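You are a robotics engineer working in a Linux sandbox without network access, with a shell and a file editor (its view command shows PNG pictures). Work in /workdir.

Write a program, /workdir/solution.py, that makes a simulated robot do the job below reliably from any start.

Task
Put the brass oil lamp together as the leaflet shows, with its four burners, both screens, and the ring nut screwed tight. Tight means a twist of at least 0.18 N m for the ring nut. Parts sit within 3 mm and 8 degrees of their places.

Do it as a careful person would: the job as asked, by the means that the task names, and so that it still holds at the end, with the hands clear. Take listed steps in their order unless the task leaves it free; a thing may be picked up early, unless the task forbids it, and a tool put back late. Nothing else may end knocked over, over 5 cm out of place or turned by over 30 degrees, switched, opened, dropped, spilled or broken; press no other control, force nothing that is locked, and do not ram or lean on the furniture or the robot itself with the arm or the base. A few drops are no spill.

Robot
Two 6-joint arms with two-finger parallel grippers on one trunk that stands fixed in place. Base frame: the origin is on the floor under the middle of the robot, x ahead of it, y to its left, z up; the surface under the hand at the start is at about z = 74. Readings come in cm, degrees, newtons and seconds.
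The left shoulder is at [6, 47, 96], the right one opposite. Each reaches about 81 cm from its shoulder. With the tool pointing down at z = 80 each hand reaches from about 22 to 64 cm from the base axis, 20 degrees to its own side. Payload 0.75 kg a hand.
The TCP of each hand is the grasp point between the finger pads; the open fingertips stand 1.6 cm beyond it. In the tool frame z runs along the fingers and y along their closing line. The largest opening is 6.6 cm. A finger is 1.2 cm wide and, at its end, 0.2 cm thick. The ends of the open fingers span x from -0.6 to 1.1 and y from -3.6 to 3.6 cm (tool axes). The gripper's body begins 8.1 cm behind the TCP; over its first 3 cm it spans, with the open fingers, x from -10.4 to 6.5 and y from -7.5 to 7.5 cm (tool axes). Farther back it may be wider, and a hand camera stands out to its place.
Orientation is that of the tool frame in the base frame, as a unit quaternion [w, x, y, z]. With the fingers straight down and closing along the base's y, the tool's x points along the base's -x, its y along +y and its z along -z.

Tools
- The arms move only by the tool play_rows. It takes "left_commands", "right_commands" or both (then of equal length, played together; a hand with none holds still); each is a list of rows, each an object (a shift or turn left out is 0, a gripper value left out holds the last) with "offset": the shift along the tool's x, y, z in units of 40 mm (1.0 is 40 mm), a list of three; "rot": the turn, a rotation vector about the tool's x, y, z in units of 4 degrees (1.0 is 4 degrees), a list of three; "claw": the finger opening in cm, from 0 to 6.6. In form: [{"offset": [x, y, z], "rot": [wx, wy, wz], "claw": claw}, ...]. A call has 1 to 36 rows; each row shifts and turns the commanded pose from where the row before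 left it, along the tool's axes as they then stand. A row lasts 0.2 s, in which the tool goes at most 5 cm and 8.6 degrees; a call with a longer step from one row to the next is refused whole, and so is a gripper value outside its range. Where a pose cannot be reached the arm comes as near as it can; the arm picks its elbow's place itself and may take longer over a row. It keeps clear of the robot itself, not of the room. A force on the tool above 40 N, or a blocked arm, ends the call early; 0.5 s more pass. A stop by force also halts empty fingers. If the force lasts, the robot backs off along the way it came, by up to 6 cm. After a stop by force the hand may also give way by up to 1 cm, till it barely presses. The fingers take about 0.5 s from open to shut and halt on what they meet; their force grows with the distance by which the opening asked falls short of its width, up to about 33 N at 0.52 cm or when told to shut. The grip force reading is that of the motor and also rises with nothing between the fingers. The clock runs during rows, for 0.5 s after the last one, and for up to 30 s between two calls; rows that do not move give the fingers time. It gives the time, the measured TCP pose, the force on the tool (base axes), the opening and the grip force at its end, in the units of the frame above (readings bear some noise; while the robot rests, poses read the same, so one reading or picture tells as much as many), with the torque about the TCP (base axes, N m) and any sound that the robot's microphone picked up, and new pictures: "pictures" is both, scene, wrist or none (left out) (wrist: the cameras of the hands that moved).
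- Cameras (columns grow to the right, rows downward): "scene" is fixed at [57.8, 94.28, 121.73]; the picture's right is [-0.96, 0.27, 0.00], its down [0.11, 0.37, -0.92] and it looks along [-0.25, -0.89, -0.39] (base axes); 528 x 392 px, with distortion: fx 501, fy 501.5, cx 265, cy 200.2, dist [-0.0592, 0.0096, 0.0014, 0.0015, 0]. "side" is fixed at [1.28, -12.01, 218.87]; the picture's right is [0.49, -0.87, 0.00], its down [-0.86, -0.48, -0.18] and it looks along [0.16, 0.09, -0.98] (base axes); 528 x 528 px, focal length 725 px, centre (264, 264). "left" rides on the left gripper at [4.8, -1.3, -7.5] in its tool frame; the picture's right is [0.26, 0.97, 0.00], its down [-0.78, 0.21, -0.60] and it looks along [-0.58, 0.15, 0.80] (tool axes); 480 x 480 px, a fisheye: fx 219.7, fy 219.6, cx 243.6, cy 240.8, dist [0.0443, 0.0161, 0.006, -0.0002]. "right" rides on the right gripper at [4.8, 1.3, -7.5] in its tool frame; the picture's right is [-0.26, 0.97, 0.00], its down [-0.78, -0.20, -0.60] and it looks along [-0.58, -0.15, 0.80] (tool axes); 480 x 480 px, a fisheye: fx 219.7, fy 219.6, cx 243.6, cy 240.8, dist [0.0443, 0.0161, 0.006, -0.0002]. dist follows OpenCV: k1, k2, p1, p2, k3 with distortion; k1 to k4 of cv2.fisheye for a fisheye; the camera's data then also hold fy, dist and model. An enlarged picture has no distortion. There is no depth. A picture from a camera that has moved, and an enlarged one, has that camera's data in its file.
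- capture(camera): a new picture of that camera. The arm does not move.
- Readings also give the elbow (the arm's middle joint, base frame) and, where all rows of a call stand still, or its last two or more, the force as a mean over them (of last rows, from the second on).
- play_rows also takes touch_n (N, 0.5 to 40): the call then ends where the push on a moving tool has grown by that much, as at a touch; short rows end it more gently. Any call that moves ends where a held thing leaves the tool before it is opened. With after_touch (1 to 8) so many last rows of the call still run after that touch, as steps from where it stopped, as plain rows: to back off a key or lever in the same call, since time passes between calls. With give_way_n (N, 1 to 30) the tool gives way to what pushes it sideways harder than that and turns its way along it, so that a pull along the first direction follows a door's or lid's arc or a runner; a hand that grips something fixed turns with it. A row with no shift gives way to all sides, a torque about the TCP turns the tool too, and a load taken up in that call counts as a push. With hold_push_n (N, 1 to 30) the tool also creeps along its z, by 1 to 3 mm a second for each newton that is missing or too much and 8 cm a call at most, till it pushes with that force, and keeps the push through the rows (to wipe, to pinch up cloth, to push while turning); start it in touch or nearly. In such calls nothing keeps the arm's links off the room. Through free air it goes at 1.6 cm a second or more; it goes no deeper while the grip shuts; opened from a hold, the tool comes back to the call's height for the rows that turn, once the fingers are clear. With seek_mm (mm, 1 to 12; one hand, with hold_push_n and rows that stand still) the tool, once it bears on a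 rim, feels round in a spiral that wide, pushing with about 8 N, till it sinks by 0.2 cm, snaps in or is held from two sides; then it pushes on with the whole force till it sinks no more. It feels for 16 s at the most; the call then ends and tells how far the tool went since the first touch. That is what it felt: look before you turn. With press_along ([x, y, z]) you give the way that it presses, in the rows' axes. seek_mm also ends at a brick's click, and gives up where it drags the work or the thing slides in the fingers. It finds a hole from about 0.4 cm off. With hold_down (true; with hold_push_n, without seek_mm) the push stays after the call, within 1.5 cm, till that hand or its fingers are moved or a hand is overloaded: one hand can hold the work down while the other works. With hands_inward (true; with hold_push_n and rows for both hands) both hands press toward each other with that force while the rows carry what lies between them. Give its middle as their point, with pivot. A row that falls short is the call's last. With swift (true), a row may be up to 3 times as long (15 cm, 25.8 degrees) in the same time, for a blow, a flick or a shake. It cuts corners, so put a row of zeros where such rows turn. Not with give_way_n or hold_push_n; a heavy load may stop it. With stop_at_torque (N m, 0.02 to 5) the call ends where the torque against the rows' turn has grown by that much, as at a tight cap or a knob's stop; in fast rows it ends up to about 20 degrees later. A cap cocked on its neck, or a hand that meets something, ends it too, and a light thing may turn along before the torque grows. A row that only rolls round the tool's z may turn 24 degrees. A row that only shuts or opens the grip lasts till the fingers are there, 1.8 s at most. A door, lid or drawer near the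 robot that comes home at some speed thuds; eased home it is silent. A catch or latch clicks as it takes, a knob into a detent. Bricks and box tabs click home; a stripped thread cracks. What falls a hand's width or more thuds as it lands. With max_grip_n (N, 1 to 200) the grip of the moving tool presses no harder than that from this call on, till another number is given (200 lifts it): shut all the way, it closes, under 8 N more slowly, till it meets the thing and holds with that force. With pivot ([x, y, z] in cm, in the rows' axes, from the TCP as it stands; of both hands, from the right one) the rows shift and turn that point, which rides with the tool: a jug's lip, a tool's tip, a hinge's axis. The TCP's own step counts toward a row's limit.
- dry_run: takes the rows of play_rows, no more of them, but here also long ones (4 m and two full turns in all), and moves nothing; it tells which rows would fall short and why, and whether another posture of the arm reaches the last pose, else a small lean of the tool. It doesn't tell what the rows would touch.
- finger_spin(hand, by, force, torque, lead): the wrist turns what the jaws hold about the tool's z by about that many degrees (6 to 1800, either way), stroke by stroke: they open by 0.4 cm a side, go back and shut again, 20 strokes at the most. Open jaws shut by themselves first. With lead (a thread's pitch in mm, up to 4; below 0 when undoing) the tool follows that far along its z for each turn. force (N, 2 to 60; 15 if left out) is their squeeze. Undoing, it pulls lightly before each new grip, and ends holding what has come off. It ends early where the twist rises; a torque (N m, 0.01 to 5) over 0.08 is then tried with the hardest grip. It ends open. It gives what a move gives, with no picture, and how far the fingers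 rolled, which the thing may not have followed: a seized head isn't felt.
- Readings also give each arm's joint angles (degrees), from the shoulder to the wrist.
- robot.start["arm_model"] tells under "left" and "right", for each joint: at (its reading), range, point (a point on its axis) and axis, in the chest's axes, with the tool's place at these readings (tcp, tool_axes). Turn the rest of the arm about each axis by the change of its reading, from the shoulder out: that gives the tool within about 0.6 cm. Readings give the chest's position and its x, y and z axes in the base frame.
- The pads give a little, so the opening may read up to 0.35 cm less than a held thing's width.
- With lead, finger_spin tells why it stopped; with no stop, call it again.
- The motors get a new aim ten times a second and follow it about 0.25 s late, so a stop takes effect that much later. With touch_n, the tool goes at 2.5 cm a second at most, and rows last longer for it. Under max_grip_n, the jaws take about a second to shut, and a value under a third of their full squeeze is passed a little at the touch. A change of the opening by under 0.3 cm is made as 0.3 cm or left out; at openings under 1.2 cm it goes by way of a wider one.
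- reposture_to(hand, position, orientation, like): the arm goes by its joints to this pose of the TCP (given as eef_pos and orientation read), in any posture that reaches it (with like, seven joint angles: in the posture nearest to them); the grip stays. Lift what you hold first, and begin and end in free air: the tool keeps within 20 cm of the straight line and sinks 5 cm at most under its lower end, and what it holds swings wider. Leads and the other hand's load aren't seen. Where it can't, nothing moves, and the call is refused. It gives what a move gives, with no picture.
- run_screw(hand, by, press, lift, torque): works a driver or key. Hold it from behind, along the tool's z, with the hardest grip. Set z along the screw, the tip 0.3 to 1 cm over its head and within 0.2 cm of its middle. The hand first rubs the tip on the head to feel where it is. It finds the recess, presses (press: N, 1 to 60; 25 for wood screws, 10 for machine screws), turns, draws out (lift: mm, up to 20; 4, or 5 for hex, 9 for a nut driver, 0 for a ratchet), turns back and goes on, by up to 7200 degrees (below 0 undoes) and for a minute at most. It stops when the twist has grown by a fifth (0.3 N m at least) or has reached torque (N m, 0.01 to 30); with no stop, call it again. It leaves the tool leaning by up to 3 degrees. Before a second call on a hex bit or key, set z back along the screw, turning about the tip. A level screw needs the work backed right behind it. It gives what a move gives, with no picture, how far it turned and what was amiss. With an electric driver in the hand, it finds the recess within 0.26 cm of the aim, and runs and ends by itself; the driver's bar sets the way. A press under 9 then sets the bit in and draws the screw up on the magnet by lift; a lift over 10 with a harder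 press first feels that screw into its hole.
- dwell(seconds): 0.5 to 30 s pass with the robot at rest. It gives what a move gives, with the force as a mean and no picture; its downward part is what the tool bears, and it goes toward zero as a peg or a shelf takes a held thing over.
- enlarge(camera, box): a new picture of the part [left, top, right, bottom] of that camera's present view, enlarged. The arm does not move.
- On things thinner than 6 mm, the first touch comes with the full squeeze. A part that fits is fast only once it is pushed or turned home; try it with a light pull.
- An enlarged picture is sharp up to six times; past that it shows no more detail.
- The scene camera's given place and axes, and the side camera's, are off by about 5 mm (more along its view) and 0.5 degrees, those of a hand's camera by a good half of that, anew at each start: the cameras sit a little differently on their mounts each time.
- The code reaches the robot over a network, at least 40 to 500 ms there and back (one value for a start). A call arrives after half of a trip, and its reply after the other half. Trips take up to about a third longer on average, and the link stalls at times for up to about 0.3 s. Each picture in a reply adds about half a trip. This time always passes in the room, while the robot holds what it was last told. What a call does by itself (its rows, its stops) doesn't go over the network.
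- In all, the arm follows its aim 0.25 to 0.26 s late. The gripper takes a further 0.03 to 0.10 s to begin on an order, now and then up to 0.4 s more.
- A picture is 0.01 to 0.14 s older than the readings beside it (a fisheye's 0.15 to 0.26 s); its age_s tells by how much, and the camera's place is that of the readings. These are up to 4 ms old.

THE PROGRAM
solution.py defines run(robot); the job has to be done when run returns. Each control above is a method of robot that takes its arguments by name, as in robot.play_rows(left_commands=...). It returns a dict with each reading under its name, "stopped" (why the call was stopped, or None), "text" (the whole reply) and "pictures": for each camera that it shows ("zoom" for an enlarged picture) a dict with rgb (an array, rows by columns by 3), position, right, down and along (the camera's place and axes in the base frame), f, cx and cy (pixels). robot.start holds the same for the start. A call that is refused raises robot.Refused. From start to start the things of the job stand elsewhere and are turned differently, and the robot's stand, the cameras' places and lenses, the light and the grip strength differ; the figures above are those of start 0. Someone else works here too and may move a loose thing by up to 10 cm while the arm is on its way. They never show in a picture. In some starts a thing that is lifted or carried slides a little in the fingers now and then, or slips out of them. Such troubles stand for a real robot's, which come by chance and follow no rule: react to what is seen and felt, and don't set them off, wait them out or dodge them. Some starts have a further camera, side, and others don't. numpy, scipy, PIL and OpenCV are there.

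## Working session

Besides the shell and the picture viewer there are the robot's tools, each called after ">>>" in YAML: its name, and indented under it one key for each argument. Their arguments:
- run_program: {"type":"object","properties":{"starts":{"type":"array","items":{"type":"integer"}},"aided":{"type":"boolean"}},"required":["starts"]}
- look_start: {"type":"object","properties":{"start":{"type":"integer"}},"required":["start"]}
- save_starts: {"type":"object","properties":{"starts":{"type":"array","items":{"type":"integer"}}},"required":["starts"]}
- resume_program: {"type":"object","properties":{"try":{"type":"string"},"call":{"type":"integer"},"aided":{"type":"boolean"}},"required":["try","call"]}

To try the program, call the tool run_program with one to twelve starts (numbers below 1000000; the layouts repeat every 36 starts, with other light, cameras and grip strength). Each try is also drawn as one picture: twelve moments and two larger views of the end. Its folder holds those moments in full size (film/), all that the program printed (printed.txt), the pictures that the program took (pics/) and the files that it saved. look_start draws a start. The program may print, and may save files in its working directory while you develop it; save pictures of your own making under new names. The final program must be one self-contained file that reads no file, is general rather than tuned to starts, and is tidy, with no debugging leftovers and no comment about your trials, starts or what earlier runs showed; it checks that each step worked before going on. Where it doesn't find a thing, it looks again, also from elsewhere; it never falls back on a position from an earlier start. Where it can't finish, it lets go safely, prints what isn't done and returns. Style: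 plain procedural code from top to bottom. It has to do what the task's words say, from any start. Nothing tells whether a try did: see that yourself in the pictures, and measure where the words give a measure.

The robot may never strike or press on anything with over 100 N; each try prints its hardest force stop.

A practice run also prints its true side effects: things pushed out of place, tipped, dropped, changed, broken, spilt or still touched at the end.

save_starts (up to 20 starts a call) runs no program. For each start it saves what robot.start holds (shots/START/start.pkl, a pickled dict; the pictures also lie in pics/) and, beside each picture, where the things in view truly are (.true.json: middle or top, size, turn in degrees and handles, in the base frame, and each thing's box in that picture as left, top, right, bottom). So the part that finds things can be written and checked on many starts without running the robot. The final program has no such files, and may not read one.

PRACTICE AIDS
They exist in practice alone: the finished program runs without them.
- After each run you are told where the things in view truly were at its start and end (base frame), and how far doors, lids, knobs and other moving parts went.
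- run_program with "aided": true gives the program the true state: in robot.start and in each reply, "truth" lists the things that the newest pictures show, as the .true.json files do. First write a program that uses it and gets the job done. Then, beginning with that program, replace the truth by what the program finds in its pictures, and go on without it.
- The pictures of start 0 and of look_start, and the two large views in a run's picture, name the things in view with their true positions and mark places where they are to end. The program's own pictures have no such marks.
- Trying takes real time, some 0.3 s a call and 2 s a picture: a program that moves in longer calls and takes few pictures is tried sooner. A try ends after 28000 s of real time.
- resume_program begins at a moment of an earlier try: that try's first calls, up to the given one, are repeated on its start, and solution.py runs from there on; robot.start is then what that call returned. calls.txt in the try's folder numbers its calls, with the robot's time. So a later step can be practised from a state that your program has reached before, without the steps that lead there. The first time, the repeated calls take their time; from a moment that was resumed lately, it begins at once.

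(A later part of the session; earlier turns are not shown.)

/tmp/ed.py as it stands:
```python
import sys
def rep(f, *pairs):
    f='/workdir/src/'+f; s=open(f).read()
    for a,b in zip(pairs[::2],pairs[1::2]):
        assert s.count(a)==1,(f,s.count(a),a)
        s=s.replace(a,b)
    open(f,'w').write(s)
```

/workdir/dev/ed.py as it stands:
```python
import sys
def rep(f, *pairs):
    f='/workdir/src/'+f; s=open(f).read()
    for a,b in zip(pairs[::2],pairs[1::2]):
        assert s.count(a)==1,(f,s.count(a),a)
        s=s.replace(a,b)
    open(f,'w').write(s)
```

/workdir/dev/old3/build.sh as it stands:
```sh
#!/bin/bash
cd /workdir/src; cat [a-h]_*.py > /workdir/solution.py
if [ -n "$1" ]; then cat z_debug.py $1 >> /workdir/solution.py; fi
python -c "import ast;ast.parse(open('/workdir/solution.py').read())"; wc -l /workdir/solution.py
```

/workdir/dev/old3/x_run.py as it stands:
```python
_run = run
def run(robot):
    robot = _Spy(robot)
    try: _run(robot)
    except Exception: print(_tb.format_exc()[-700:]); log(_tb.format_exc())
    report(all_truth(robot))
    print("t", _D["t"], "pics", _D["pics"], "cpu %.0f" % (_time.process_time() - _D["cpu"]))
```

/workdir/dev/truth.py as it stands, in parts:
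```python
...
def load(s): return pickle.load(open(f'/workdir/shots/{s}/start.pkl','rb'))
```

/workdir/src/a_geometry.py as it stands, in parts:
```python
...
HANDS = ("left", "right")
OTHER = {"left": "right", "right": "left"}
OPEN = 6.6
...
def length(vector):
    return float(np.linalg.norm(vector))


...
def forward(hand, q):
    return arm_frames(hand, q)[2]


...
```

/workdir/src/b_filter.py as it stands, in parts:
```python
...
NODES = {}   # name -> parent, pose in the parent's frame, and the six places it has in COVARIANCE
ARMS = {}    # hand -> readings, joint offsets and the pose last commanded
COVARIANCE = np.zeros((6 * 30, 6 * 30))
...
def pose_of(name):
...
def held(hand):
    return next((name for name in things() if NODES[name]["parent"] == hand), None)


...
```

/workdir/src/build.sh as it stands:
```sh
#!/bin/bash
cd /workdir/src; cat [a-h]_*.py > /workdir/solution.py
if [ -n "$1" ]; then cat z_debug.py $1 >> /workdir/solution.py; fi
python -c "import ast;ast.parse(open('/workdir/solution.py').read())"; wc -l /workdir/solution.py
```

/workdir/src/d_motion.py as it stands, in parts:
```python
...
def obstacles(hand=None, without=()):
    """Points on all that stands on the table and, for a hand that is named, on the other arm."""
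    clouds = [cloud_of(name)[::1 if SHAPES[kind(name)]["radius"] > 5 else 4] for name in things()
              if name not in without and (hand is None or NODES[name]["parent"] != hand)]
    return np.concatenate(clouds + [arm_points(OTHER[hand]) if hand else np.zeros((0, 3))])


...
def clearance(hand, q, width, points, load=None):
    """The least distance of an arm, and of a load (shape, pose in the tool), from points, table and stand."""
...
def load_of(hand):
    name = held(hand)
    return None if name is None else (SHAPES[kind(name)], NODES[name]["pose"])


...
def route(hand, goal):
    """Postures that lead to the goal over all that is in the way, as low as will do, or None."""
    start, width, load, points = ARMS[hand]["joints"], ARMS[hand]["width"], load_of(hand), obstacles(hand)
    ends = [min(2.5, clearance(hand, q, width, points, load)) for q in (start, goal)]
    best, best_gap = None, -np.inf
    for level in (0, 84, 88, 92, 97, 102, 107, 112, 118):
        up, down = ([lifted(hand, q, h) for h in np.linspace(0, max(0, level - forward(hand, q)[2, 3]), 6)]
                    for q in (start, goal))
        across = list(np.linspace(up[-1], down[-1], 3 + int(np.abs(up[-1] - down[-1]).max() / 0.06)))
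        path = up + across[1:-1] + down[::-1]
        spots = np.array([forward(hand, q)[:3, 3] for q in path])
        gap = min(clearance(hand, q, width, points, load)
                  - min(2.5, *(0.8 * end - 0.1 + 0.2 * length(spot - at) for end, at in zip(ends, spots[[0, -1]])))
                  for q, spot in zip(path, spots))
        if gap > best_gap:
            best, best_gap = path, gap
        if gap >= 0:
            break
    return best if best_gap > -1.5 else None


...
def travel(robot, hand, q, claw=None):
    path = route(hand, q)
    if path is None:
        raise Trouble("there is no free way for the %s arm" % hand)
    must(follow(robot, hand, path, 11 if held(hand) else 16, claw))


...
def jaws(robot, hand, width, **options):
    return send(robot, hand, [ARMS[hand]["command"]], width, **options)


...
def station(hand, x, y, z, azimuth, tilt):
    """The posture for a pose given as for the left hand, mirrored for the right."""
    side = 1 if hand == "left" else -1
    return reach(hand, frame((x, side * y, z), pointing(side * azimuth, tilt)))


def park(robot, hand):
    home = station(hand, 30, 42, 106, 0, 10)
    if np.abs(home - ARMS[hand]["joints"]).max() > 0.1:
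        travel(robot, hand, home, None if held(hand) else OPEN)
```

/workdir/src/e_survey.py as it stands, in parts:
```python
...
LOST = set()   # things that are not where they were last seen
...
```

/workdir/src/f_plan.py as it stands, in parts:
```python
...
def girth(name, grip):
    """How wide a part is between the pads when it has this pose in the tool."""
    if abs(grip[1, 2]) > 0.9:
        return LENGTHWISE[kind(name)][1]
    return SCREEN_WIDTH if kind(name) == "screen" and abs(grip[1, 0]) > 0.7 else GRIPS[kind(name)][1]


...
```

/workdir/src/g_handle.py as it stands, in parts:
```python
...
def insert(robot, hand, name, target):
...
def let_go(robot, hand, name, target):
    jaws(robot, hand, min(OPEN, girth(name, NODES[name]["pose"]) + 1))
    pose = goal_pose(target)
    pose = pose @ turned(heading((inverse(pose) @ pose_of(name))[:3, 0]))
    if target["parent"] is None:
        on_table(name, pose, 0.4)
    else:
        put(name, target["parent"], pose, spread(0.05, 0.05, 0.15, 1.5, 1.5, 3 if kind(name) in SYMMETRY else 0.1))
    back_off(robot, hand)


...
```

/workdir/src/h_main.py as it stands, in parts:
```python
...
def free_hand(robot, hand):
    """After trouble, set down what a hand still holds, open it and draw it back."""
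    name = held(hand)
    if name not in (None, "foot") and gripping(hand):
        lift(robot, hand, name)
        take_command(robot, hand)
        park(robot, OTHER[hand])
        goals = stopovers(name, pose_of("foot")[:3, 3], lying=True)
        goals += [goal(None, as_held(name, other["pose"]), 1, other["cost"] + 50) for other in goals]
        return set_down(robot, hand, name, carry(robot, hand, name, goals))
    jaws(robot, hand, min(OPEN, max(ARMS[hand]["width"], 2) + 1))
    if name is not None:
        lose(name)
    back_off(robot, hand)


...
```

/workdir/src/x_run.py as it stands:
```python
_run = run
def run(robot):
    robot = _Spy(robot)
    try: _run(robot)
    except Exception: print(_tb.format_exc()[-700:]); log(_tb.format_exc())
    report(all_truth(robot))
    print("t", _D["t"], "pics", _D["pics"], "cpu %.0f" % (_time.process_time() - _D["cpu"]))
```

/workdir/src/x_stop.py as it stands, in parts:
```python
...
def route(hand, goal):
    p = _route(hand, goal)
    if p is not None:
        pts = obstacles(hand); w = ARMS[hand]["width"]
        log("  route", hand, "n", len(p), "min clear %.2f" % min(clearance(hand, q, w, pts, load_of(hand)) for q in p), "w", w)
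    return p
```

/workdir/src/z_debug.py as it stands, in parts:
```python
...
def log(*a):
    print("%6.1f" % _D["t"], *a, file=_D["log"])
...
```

>>> run_program:
  starts: [1009]
  aided: true

```text
start 1009: the program ran to its end; ended at 262 s after 167 calls; force stops 0; side effects: none; picture: runs/043_start1009/film.png
truly, at the start (base frame, cm): lamp foot middle [52.6, 7.1, 84.5], turned -7.0 degrees; baluster stem middle [35.8, 7.2, 76.2], turned -141.0 degrees; drip dish middle [34.1, 37.7, 75.2], turned 84.0 degrees; oil font middle [52.3, 24.0, 76.1], turned 41.0 degrees; wick burner middle [31.7, 26.5, 75.6], turned -160.0 degrees; wick burner middle [36.1, -23.0, 75.6], turned -147.0 degrees; wick burner middle [46.2, -22.5, 75.6], turned -129.0 degrees; wick burner middle [42.0, -0.9, 75.6], turned 38.0 degrees; copper lid middle [55.2, 47.1, 74.9], turned -86.0 degrees; screen bracket middle [57.6, -13.3, 74.7], turned -116.0 degrees; ball spacer middle [48.8, -17.4, 75.4], turned 151.0 degrees; green screen middle [39.5, -8.0, 78.2], turned -76.0 degrees; green screen middle [40.9, -13.8, 78.2], turned -76.0 degrees; ring nut middle [38.7, -31.7, 74.9], turned 142.0 degrees; burner holder middle [34.6, -12.0, 74.8], turned -76.0 degrees
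truly, at the end (base frame, cm): lamp foot middle [31.8, 7.2, 84.5], turned -7.0 degrees; baluster stem middle [31.7, 7.2, 78.8], turned 39.0 degrees; drip dish middle [34.1, 37.7, 75.2], turned 84.0 degrees; oil font middle [52.3, 24.0, 76.1], turned 41.0 degrees; wick burner middle [31.7, 26.5, 75.6], turned -160.0 degrees; wick burner middle [36.1, -23.0, 75.6], turned -147.0 degrees; wick burner middle [46.2, -22.5, 75.6], turned -129.0 degrees; wick burner middle [42.0, -0.9, 75.6], turned 38.0 degrees; copper lid middle [55.2, 47.1, 74.9], turned -86.0 degrees; screen bracket middle [57.6, -13.3, 74.7], turned -116.0 degrees; ball spacer middle [48.8, -17.4, 75.4], turned 151.0 degrees; green screen middle [39.5, -8.0, 78.2], turned -76.0 degrees; green screen middle [40.9, -13.8, 78.2], turned -76.0 degrees; ring nut middle [38.7, -31.7, 74.9], turned 142.0 degrees; burner holder middle [34.6, -12.0, 74.8], turned -76.0 degrees
the lamp is put together
```

```bash
cd /workdir/runs/043_start1009; grep -n "slide_foot" log.txt; awk '/> slide_foot/{f=1} f' log.txt | grep -v "  fit " | cut -c1-200 | head -48; cp /workdir/dev/final_1.py /workdir/solution.py
```

```text
182: 129.2 > slide_foot
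 129.2 > slide_foot
 129.2 > grasp foot
 129.2   route left n 28 min clear 1.41 w 4.61
 138.8   move left call 0 [ 30.02  42.02 105.93] az -1 tilt 10 miss [ 0.03  0.03 -0.05] 0.3 F [2.2, 0.1, -6.7] w 6.61
 138.8   route right n 34 min clear 4.00 w 6.55
 143.9   move right call 0 [48.26  3.88 85.8 ] az 30 tilt 50 miss [ 0.06 -0.26 -0.21] 0.2 F [-7.6, -11.0, 4.3] w 2.75
 143.9 > take_command right
 144.8      -> foot at [53.28  6.78 74.01] moved [-0.09 -0.34 -0.  ] [-0.01 -0.01 -0.  ] 
 147.0   move right call 0 [49.73  4.6  84.36] az 30 tilt 50 miss [-0.05 -0.16 -0.04] 0.2 F [-8.4, -12.2, 3.3] w 2.75
 148.9   move right call 0 [51.02  5.56 83.01] az 30 tilt 50 miss [-0.08  0.04 -0.11] 0.2 F [-8.8, -13.7, 3.1] w 2.75
 148.9      -> foot at [53.32  6.78 74.01] moved [0.03 0.   0.  ] [ 0.   -0.01  0.  ] 
 150.8   move right call 0 [52.12  6.05 82.2 ] az 30 tilt 50 miss [-0.02 -0.05  0.04] 0.2 F [-10.6, -14.4, 3.7] w 2.75
 150.8      -> foot at [53.32  6.76 74.01] moved [ 0.   -0.02  0.  ] [-0. -0. -0.] 
 152.5   move right call 0 [52.6   6.31 81.82] az 30 tilt 50 miss [0.07 0.   0.04] 0.2 F [-11.2, -15.5, 3.5] w 2.75
 153.5   move right call 0 [52.7   6.45 81.5 ] az 30 tilt 50 miss [-0.07  0.01 -0.05] 0.2 F [-11.6, -15.7, 3.7] w 2.75
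 154.6   jaws right 0 -> 0.68 33.1 [-12.3, -15.7, 3.6]
 163.8   move right call 0 [31.73  6.66 81.29] az 29 tilt 50 miss [ 1.08 -0.5  -0.23] 1.2 F [9.1, 9.5, -9.9] w 0.68
 163.8 > let_go right foot
 165.7   jaws right 1.78 -> 1.78 0.1 [-0.5, -2.1, -1.2]
 167.9   move right call 0 [31.81  6.79 85.6 ] az 29 tilt 50 miss [-0.04  0.16  0.2 ] 0.6 F [1.6, 8.2, -6.0] w 1.78
 167.9      -> foot at [32.36  7.09 74.  ] moved [ 0.06  0.15 -0.  ] [-0.04 -0.   -0.  ] 
 167.9 STATE 04foot call 0
 167.9 == work_on foot cpu 45
 167.9 site (array([32.36,  7.09, 74.  ]), []) foot [32.36  7.09 74.  ]
 167.9 STATE 05stem call 0
 167.9 == work_on stem cpu 48
 167.9 > move stem
 167.9 > grasp stem
 167.9   route right n 37 min clear 0.00 w 1.78
 180.7   move right call 0 [ 29.84 -41.96 105.89] az -1 tilt 10 miss [-0.1   0.05 -0.04] 0.1 F [8.0, 2.7, 4.0] w 6.55
 180.7   route left n 49 min clear 2.48 w 6.61
 184.9   move left call 0 [38.14 22.12 83.74] az 45 tilt 55 miss [-0.07  0.05 -0.11] 0.3 F [-5.0, 8.6, 3.6] w 5.6
 184.9 > take_command left
 185.8      -> stem at [38.64 22.48 74.  ] moved [-0.04 -0.07 -0.  ] [ 0.   -0.01  0.  ] 
 188.1   move left call 0 [38.22 21.99 81.32] az 45 tilt 55 miss [ 0.06 -0.02 -0.03] 0.4 F [-5.5, 8.1, 4.5] w 5.6
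 189.7   move left call 0 [38.16 21.88 79.45] az 45 tilt 55 miss [-0.01 -0.12  0.1 ] 0.5 F [-2.8, 4.9, 4.3] w 5.6
 189.7      -> stem at [38.61 22.5  74.  ] moved [-0.03  0.02 -0.  ] [-0.   -0.01  0.  ] 
 191.8   move left call 0 [38.13 22.09 77.82] az 45 tilt 55 miss [-0.01  0.06 -0.03] 0.3 F [-4.1, 7.7, 4.6] w 5.6
 191.8      -> stem at [38.62 22.51 74.  ] moved [ 0.01  0.01 -0.  ] [-0.   -0.01 -0.  ] 
 193.4   move left call 0 [38.24 21.99 77.2 ] az 44 tilt 55 miss [ 0.1  -0.05 -0.05] 0.5 F [-2.5, 3.3, 4.8] w 5.6
 194.5   move left call 0 [38.14 22.11 76.88] az 45 tilt 55 miss [-0.    0.07 -0.02] 0.1 F [-3.9, 8.6, 4.1] w 5.6
 196.1   jaws left 0 -> 3.53 32.2 [-4.2, 8.3, 5.5]
 198.5   move left call 0 [38.19 22.06 80.94] az 45 tilt 55 miss [ 0.04 -0.01  0.06] 0.1 F [5.8, -8.4, -9.0] w 3.53
 198.5      -> stem at [38.65 22.52 78.07] moved [ 0.01  0.   -0.01] [-0.01 -0.25  0.01] 
 198.5   route left n 73 min clear 2.34 w 3.53
 212.3   move left call 0 [ 32.76   7.55 101.03] az -137 tilt 55 miss [-0.06 -0.01  0.09] 0.2 F [0.0, 0.3, 2.2] w 3.53
 212.3      -> stem at [32.29  7.11 98.14] moved [ 0.01  0.01 -0.01] [ 0.19 -0.18  0.  ] 
 212.3 > insert left stem
```

```bash
cd /workdir; cat dev/pp.py | head -30; cat > dev/rt.py <<'E'
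import sys,glob,pickle,numpy as np,os
src=''.join(open(f).read() for f in sorted(glob.glob('/workdir/src/[a-h]_*.py')))
G={}; exec(src,G)
if len(sys.argv)>1 and os.path.exists(sys.argv[1]): exec(open(sys.argv[1]).read(),G)
globals().update({k:v for k,v in G.items() if not k.startswith('__')})
n=0
for f in sorted(glob.glob('/workdir/runs/04[13]_*/state_*.pkl')+glob.glob('/workdir/runs/038_*/state_*.pkl')):
    nd,a,c,l,calls,done=pickle.load(open(f,'rb'))
    NODES.clear();NODES.update(nd);ARMS.update(a);COVARIANCE[:]=c;LOST.clear();LOST.update(l)
    for h in HANDS:
        home=station(h,30,42,106,0,10)
        if np.abs(home-ARMS[h]['joints']).max()<0.1: continue
        p=route(h,home); n+=1
        pts=obstacles(h); w=ARMS[h]['width']
        c0=clearance(h,ARMS[h]['joints'],w,pts)
        if p is None: print(f[14:],h,'NONE start %.2f'%c0); continue
        fine=np.concatenate([np.linspace(a,b,3,endpoint=False) for a,b in zip(p[:14],p[1:15])])
        m=min(clearance(h,q,w,pts,load_of(h)) for q in fine)
        if m<0.6: print(f[14:],h,'start %.2f min %.2f w %.1f'%(c0,m,w))
print(n)
E
time python dev/rt.py
```

```text
import sys,glob,os,cv2,numpy as np
run=sys.argv[1]; nc=int(sys.argv[2]); sc=float(sys.argv[3])
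fs=[f for f in sorted(glob.glob(f'/workdir/runs/{run}/pics/*.png'),key=lambda f:int(os.path.basename(f).split('_')[0])) if not os.path.basename(f).startswith('000')]
ims=[]
for i in sys.argv[4:]:
    im=cv2.resize(cv2.imread(fs[int(i)-1]),(int(480*sc),)*2,interpolation=cv2.INTER_AREA); cv2.putText(im,i,(3,14),0,.5,(0,255,255),1); ims.append(im)
while len(ims)%nc: ims.append(0*ims[0])
cv2.imwrite('/workdir/dev/g.png',np.vstack([np.hstack(ims[k:k+nc]) for k in range(0,len(ims),nc)]))
038_start62/state_19screen1.pkl right NONE start 4.00
038_start64/state_03foot.pkl left start 0.04 min 0.00 w 1.8
038_start64/state_04stem.pkl left start 0.04 min 0.00 w 1.8
041_start68/state_23screen1.pkl right NONE start 4.00
041_start70/state_05foot.pkl right start 0.44 min 0.31 w 1.8
041_start70/state_06stem.pkl right start 0.44 min 0.31 w 1.8
041_start71/state_18screen1.pkl right NONE start 4.00
041_start73/state_04foot.pkl right start 0.46 min 0.00 w 1.8
041_start73/state_05stem.pkl right start 0.46 min 0.00 w 1.8
041_start76/state_05foot.pkl left start 0.54 min 0.39 w 1.8
041_start76/state_06stem.pkl left start 0.54 min 0.39 w 1.8
043_start1009/state_04foot.pkl right start 0.48 min 0.00 w 1.8
043_start1009/state_05stem.pkl right start 0.48 min 0.00 w 1.8
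820
real	2m14.522s
user	2m13.465s
sys	0m0.563s
```

```bash
cd /workdir/src; cp -r /workdir/src /workdir/dev/old4; python - <<'E'
import sys; sys.path.insert(0,'/workdir/dev')
from ed import rep
rep('d_motion.py',
'''    best, best_gap = None, -np.inf
    for level''','''    best, least = None, np.inf
    for level''',
'''        gap = min(clearance(hand, q, width, points, load)
                  - min(2.5, *(0.8 * end - 0.1 + 0.2 * length(spot - at) for end, at in zip(ends, spots[[0, -1]])))
                  for q, spot in zip(path, spots))
        if gap > best_gap:
            best, best_gap = path, gap
        if gap >= 0:
            break
    return best if best_gap > -1.5 else None
''','''        gaps = np.array([clearance(hand, q, width, points, load) for q in path])
        wanted = np.array([min(2.5, *(0.8 * end - 0.1 + 0.2 * length(spot - at)
                                      for end, at in zip(ends, spots[[0, -1]]))) for spot in spots])
        lack, touches = (wanted - gaps).max(), (gaps < np.minimum(wanted, 0.3)).any()
        if lack < 1.5 and lack + 1.5 * touches < least:
            best, least = path, lack + 1.5 * touches
        if lack <= 0:
            break
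    return best
''',
'''def park(robot, hand):
    home = station(hand, 30, 42, 106, 0, 10)
    if np.abs(home - ARMS[hand]["joints"]).max() > 0.1:
        travel(robot, hand, home, None if held(hand) else OPEN)
''','''def park(robot, hand):
    """Take an arm to its own side; the other one goes first if it is in the way."""
    homes = {side: station(side, 30, 42, 106, 0, 10) for side in HANDS}
    away = [side for side in (OTHER[hand], hand) if np.abs(homes[side] - ARMS[side]["joints"]).max() > 0.1]
    if hand in away:
        for side in away if len(away) == 2 and route(hand, homes[hand]) is None else [hand]:
            travel(robot, side, homes[side], None if held(side) else OPEN)
''')
rep('g_handle.py',
'''    jaws(robot, hand, min(OPEN, girth(name, NODES[name]["pose"]) + 1))
''','''    jaws(robot, hand, OPEN if name == "foot" else min(OPEN, girth(name, NODES[name]["pose"]) + 1))
''')
rep('h_main.py',
'''    jaws(robot, hand, min(OPEN, max(ARMS[hand]["width"], 2) + 1))
''','''    jaws(robot, hand, OPEN if name == "foot" else min(OPEN, max(ARMS[hand]["width"], 2) + 1))
''')
E
grep -n "park(" *.py | grep -v "^x_"
cat > /workdir/dev/rt2.py <<'E'
import sys,glob,pickle,numpy as np,os
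src=''.join(open(f).read() for f in sorted(glob.glob('/workdir/src/[a-h]_*.py')))
G={}; exec(src,G)
globals().update({k:v for k,v in G.items() if not k.startswith('__')})
def load(f):
    nd,a,c,l,calls,done=pickle.load(open('/workdir/runs/'+f,'rb'))
    NODES.clear();NODES.update(nd);ARMS.update(a);COVARIANCE[:]=c;LOST.clear();LOST.update(l)
for f,h in [('038_start64/state_03foot.pkl','left'),('041_start70/state_05foot.pkl','right'),('041_start73/state_04foot.pkl','right'),('041_start76/state_05foot.pkl','left'),('043_start1009/state_04foot.pkl','right')]:
    load(f); home=station(h,30,42,106,0,10); pts=obstacles(h)
    for w in (3.8,6.6):
        ARMS[h]['width']=w; p=route(h,home)
        if p is None: print(f,w,None); continue
        fine=np.concatenate([np.linspace(a,b,3,endpoint=False) for a,b in zip(p[:14],p[1:15])])
        print(f,w,'start %.2f min %.2f'%(clearance(h,p[0],w,pts),min(clearance(h,q,w,pts) for q in fine)),'z',[round(forward(h,q)[2,3]) for q in p[:8]])
for f in ['038_start62/state_19screen1.pkl','041_start68/state_23screen1.pkl','041_start71/state_18screen1.pkl']:
    load(f); print(f,[pose_of(h)[:3,3].round() for h in HANDS]); hl=station('left',30,42,106,0,10); print(route('left',hl) is not None); ARMS['left']['joints']=hl; print(route('right',station('right',30,42,106,0,10)) is not None)
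E
python /workdir/dev/rt2.py
```

```text
d_motion.py:244:def park(robot, hand):
e_survey.py:194:                park(robot, OTHER[hand])
e_survey.py:206:        park(robot, hand)
g_handle.py:43:    park(robot, OTHER[hand])
g_handle.py:311:        park(robot, OTHER[eye])
g_handle.py:382:    park(robot, OTHER[hand])
g_handle.py:457:    park(robot, OTHER[hand])
h_main.py:63:        park(robot, OTHER[hand])
h_main.py:97:            park(robot, hand)
038_start64/state_03foot.pkl 3.8 start 1.05 min 1.02 z [86, 92, 99, 105, 112, 118, 118, 118]
038_start64/state_03foot.pkl 6.6 start 2.45 min 2.42 z [86, 92, 99, 105, 112, 118, 118, 118]
041_start70/state_05foot.pkl 3.8 start 1.41 min 1.37 z [86, 91, 96, 102, 107, 112, 112, 113]
041_start70/state_05foot.pkl 6.6 start 2.80 min 2.77 z [86, 89, 92, 96, 99, 102, 103, 103]
041_start73/state_04foot.pkl 3.8 start 1.46 min 1.15 z [85, 92, 98, 105, 111, 118, 118, 118]
041_start73/state_04foot.pkl 6.6 start 2.85 min 2.48 z [85, 89, 94, 98, 103, 107, 107, 108]
041_start76/state_05foot.pkl 3.8 start 1.50 min 1.44 z [85, 91, 96, 101, 107, 112, 112, 112]
041_start76/state_05foot.pkl 6.6 start 2.12 min 2.12 z [85, 88, 90, 92, 95, 97, 97, 98]
043_start1009/state_04foot.pkl 3.8 start 1.48 min 1.35 z [85, 92, 98, 105, 111, 118, 118, 118]
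043_start1009/state_04foot.pkl 6.6 start 2.88 min 2.18 z [85, 87, 90, 92, 95, 97, 98, 99]
038_start62/state_19screen1.pkl [array([ 35.,   8., 104.]), array([21.,  3., 98.])]
True
True
041_start68/state_23screen1.pkl [array([ 34.,   6., 104.]), array([20.,  1., 99.])]
True
True
041_start71/state_18screen1.pkl [array([ 31.,   5., 104.]), array([17., -0., 98.])]
True
True
```

```bash
cd /workdir/runs; python - <<'E'
import cv2,numpy as np,glob
rows=[]
for r in ['042_start1002','042_start1005','042_start1006']:
    im=cv2.imread(r+'/film.png')[:600]; rows.append(im)
cv2.imwrite('/workdir/dev/v.png',np.vstack(rows))
E
cd 042_start1006; tail -n 330 calls.txt | awk '{printf "%s:%d%s ", $1,$2,substr($4,1,1)}'
```

```text
671:967e 672:967e 673:969p 674:969e 675:969e 676:973p 677:973e 678:974e 679:976p 680:978p 681:978e 682:978e 683:987p 684:994p 685:995r 686:995e 687:997p 688:999p 689:999e 690:1001p 691:1001e 692:1002p 693:1003p 694:1004p 695:1007p 696:1007e 697:1013p 698:1013e 699:1016p 700:1017e 701:1017e 702:1017e 703:1018e 704:1018e 705:1020p 706:1020e 707:1021e 708:1023p 709:1023e 710:1023e 711:1025p 712:1025e 713:1026e 714:1028p 715:1028e 716:1028e 717:1030p 718:1031e 719:1031e 720:1034p 721:1034e 722:1034e 723:1036p 724:1038p 725:1038e 726:1039e 727:1044p 728:1049p 729:1049r 730:1050e 731:1052p 732:1053p 733:1053e 734:1055p 735:1055e 736:1057p 737:1058p 738:1059p 739:1062p 740:1062e 741:1064e 742:1070p 743:1070e 744:1072e 745:1077p 746:1077e 747:1077e 748:1078e 749:1078e 750:1078e 751:1081p 752:1081e 753:1081e 754:1083p 755:1083e 756:1083e 757:1085p 758:1086e 759:1086e 760:1088p 761:1088e 762:1089e 763:1091p 764:1091e 765:1091e 766:1093p 767:1095p 768:1095e 769:1095e 770:1096e 771:1096e 772:1096e 773:1097e 774:1097e 775:1098e 776:1102p 777:1106p 778:1112p 779:1112e 780:1112e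 781:1114p 782:1116p 783:1117p 784:1122p 785:1123p 786:1128p 787:1128e 788:1129e 789:1130p 790:1135p 791:1136p 792:1141p 793:1142e 794:1142e 795:1143p 796:1149p 797:1150p 798:1155p 799:1155e 800:1155e 801:1157p 802:1158p 803:1159p 804:1164p 805:1166p 806:1171p 807:1171e 808:1172e 809:1173p 810:1178p 811:1181p 812:1186p 813:1186e 814:1187e 815:1188p 816:1189p 817:1191p 818:1196p 819:1197p 820:1202p 821:1202e 822:1203e 823:1204p 824:1205p 825:1206p 826:1208p 827:1210p 828:1211p 829:1213p 830:1213e 831:1213e 832:1219p 833:1220p 834:1226p 835:1226e 836:1226e 837:1228p 838:1229p 839:1231p 840:1236p 841:1238p 842:1244p 843:1244e 844:1244e 845:1246p 846:1251p 847:1253p 848:1258p 849:1258e 850:1259e 851:1260p 852:1265p 853:1267p 854:1272p 855:1272e 856:1273e 857:1274p 858:1279p 859:1281p 860:1286p 861:1286e 862:1286e 863:1288p 864:1293p 865:1294p 866:1300p 867:1300e 868:1300e 869:1301p 870:1307p 871:1308p 872:1313p 873:1313e 874:1314e 875:1315p 876:1319p 877:1320p 878:1321p 879:1322p 880:1323p 881:1323e 882:1324e 883:1326p 884:1327r 885:1331p 886:1337p 887:1338r 888:1338e 889:1340p 890:1342p 891:1342e 892:1344p 893:1344e 894:1345p 895:1346p 896:1347p 897:1350p 898:1350e 899:1356p 900:1356e 901:1360p 902:1360e 903:1360e 904:1360e 905:1361e 906:1361e 907:1363p 908:1363e 909:1363e 910:1365p 911:1365e 912:1365e 913:1367p 914:1367e 915:1367e 916:1369p 917:1370e 918:1370e 919:1372p 920:1372e 921:1372e 922:1374p 923:1376p 924:1376e 925:1376e 926:1380p 927:1384p 928:1385r 929:1385e 930:1387p 931:1388p 932:1388e 933:1390p 934:1390e 935:1392p 936:1393p 937:1394p 938:1396p 939:1396e 940:1404p 941:1404e 942:1412p 943:1412e 944:1412e 945:1412e 946:1413e 947:1413e 948:1415p 949:1415e 950:1415e 951:1417p 952:1417e 953:1418e 954:1419p 955:1419e 956:1420e 957:1422p 958:1422e 959:1422e 960:1423p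 961:1424e 962:1424e 963:1425p 964:1426e 965:1426e 966:1428p 967:1428e 968:1428e 969:1430p 970:1430e 971:1430e 972:1432p 973:1432e 974:1432e 975:1435p 976:1435e 977:1435e 978:1437p 979:1437e 980:1437e 981:1440p 982:1442p 983:1442e 984:1442e 985:1442e 986:1443e 987:1443e 988:1444e 989:1444e 990:1444e 991:1445e 992:1445e 993:1445e 994:1446e 995:1446e 996:1446e 997:1447e 998:1447e 999:1452p 1000:1457p 
```

View /workdir/dev/v.png

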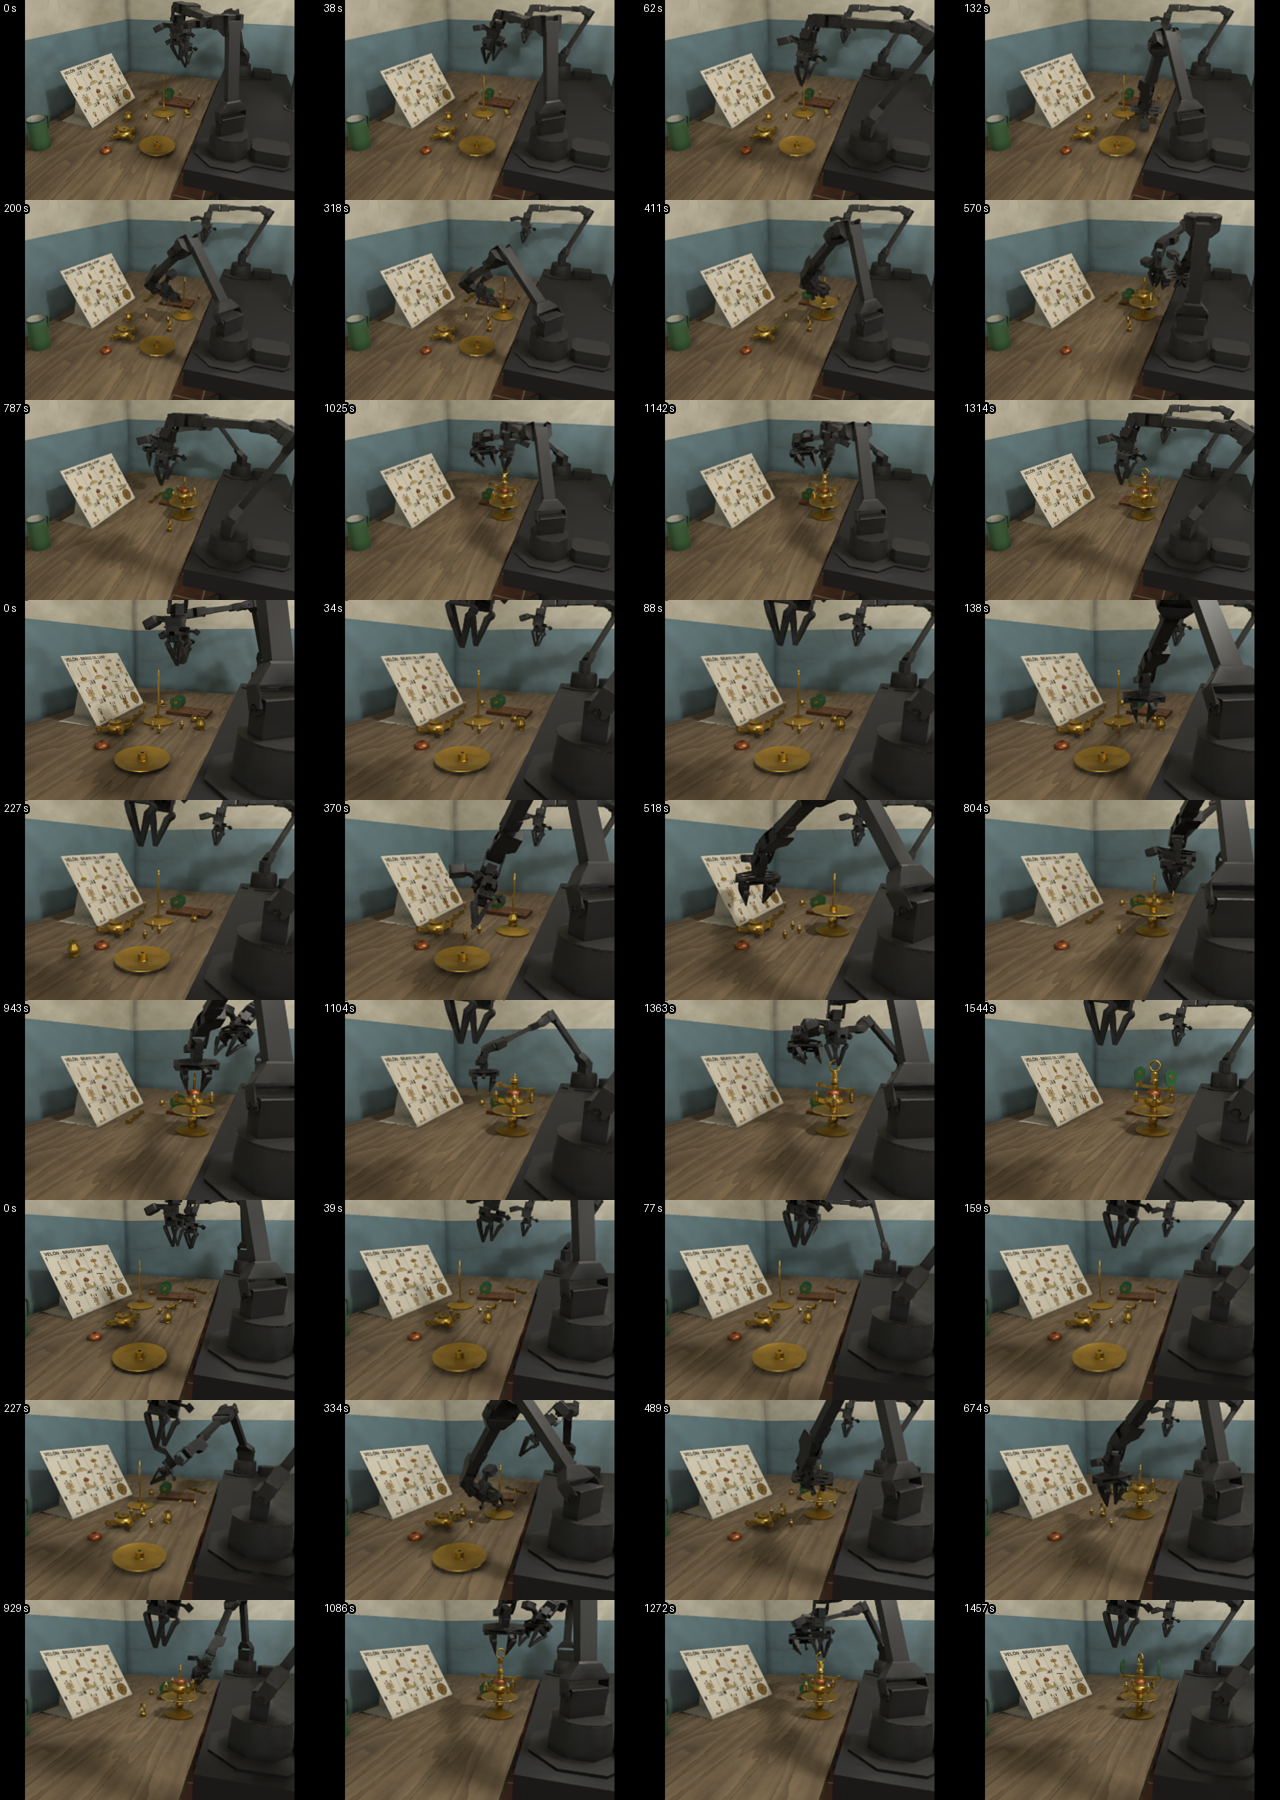

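```bash
cd /workdir; cat > dev/pc.py <<'E'
import sys,glob,os,cv2,numpy as np
run=sys.argv[1]; nc=int(sys.argv[2]); sc=float(sys.argv[3]); lo,hi=int(sys.argv[4]),int(sys.argv[5])
fs=[f for f in sorted(glob.glob(f'/workdir/runs/{run}/pics/*.png'),key=lambda f:int(os.path.basename(f).split('_')[0])) if not os.path.basename(f).startswith('000')]
cs=[l.split() for l in open(f'/workdir/runs/{run}/calls.txt') if l.split()[3] in('enlarge','capture')]
ims=[]
for f,c in zip(fs,cs):
    if lo<=int(c[0])<=hi:
        im=cv2.resize(cv2.imread(f),(int(480*sc),)*2,interpolation=cv2.INTER_AREA); cv2.putText(im,c[0]+' '+c[1],(3,14),0,.5,(0,255,255),1); ims.append(im)
while len(ims)%nc: ims.append(0*ims[0])
cv2.imwrite('/workdir/dev/v.png',np.vstack([np.hstack(ims[k:k+nc]) for k in range(0,len(ims),nc)]))
E
python dev/pc.py 042_start1006 6 0.52 779 850
```

```text
(no output)
```

View /workdir/dev/v.png

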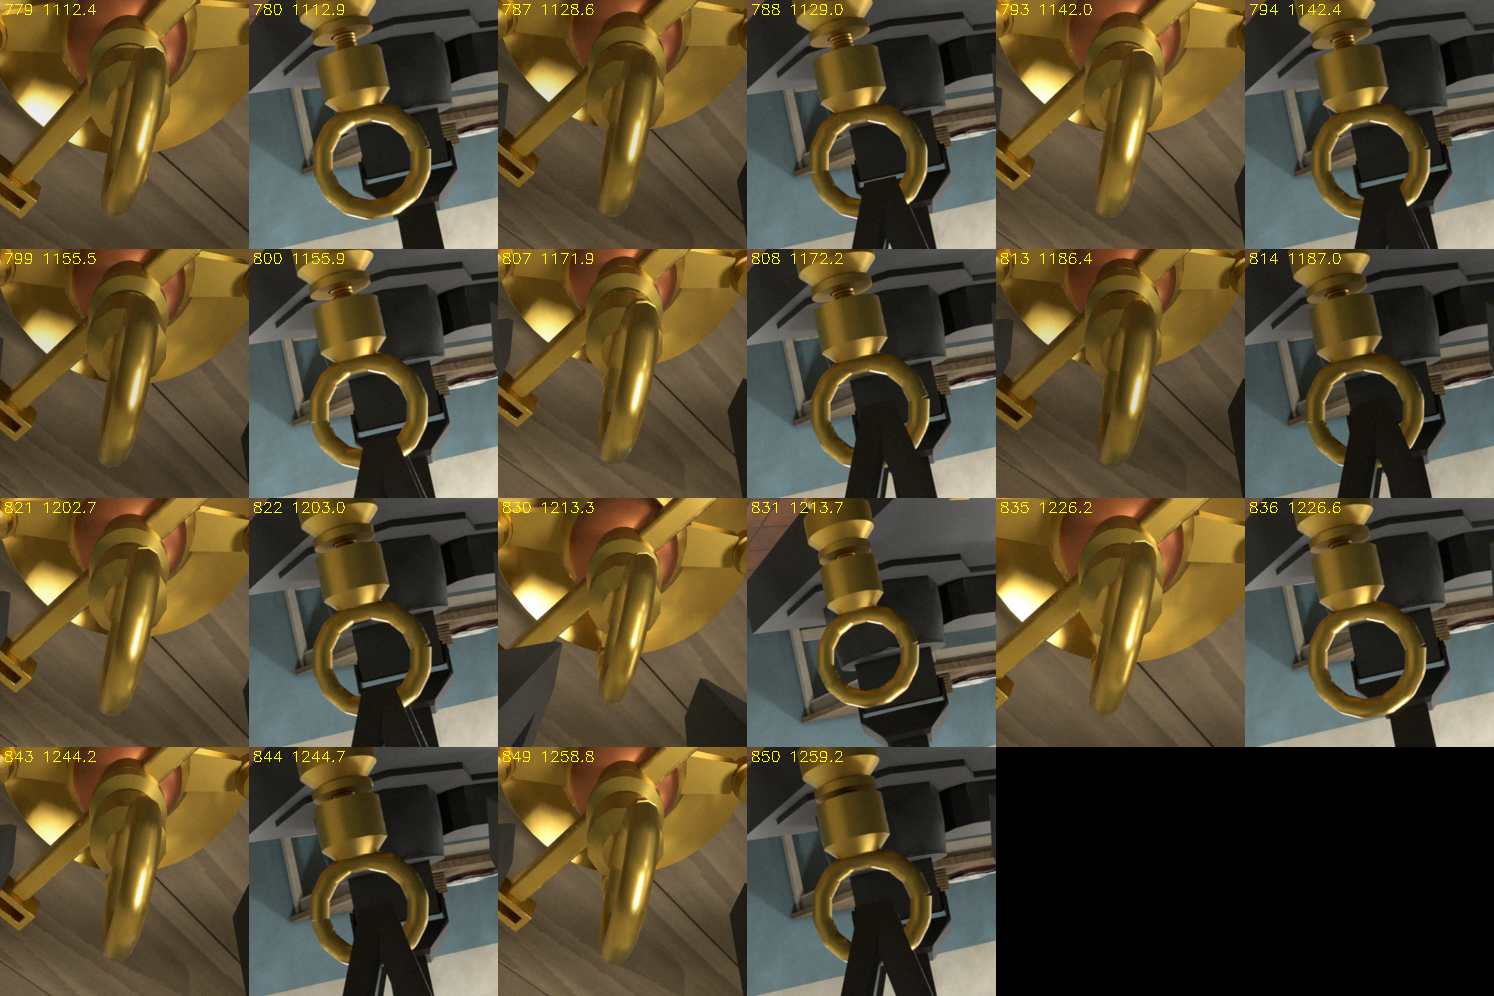

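```bash
cd /workdir/src; cat >> z_debug.py <<'E'
_travel_route = route
def route(hand, goal):
    p = _travel_route(hand, goal)
    if p is None: log("  route", hand, "NONE")
    else:
        pts = obstacles(hand); w = ARMS[hand]["width"]; g = [clearance(hand, q, w, pts, load_of(hand)) for q in p]
        if min(g) < 1.0: log("  route", hand, "TIGHT min %.2f at %d/%d ends %.2f %.2f" % (min(g), np.argmin(g), len(g), g[0], g[-1]), held(hand))
    return p
E
./build.sh x_run.py
```

```text
2208 /workdir/solution.py
```

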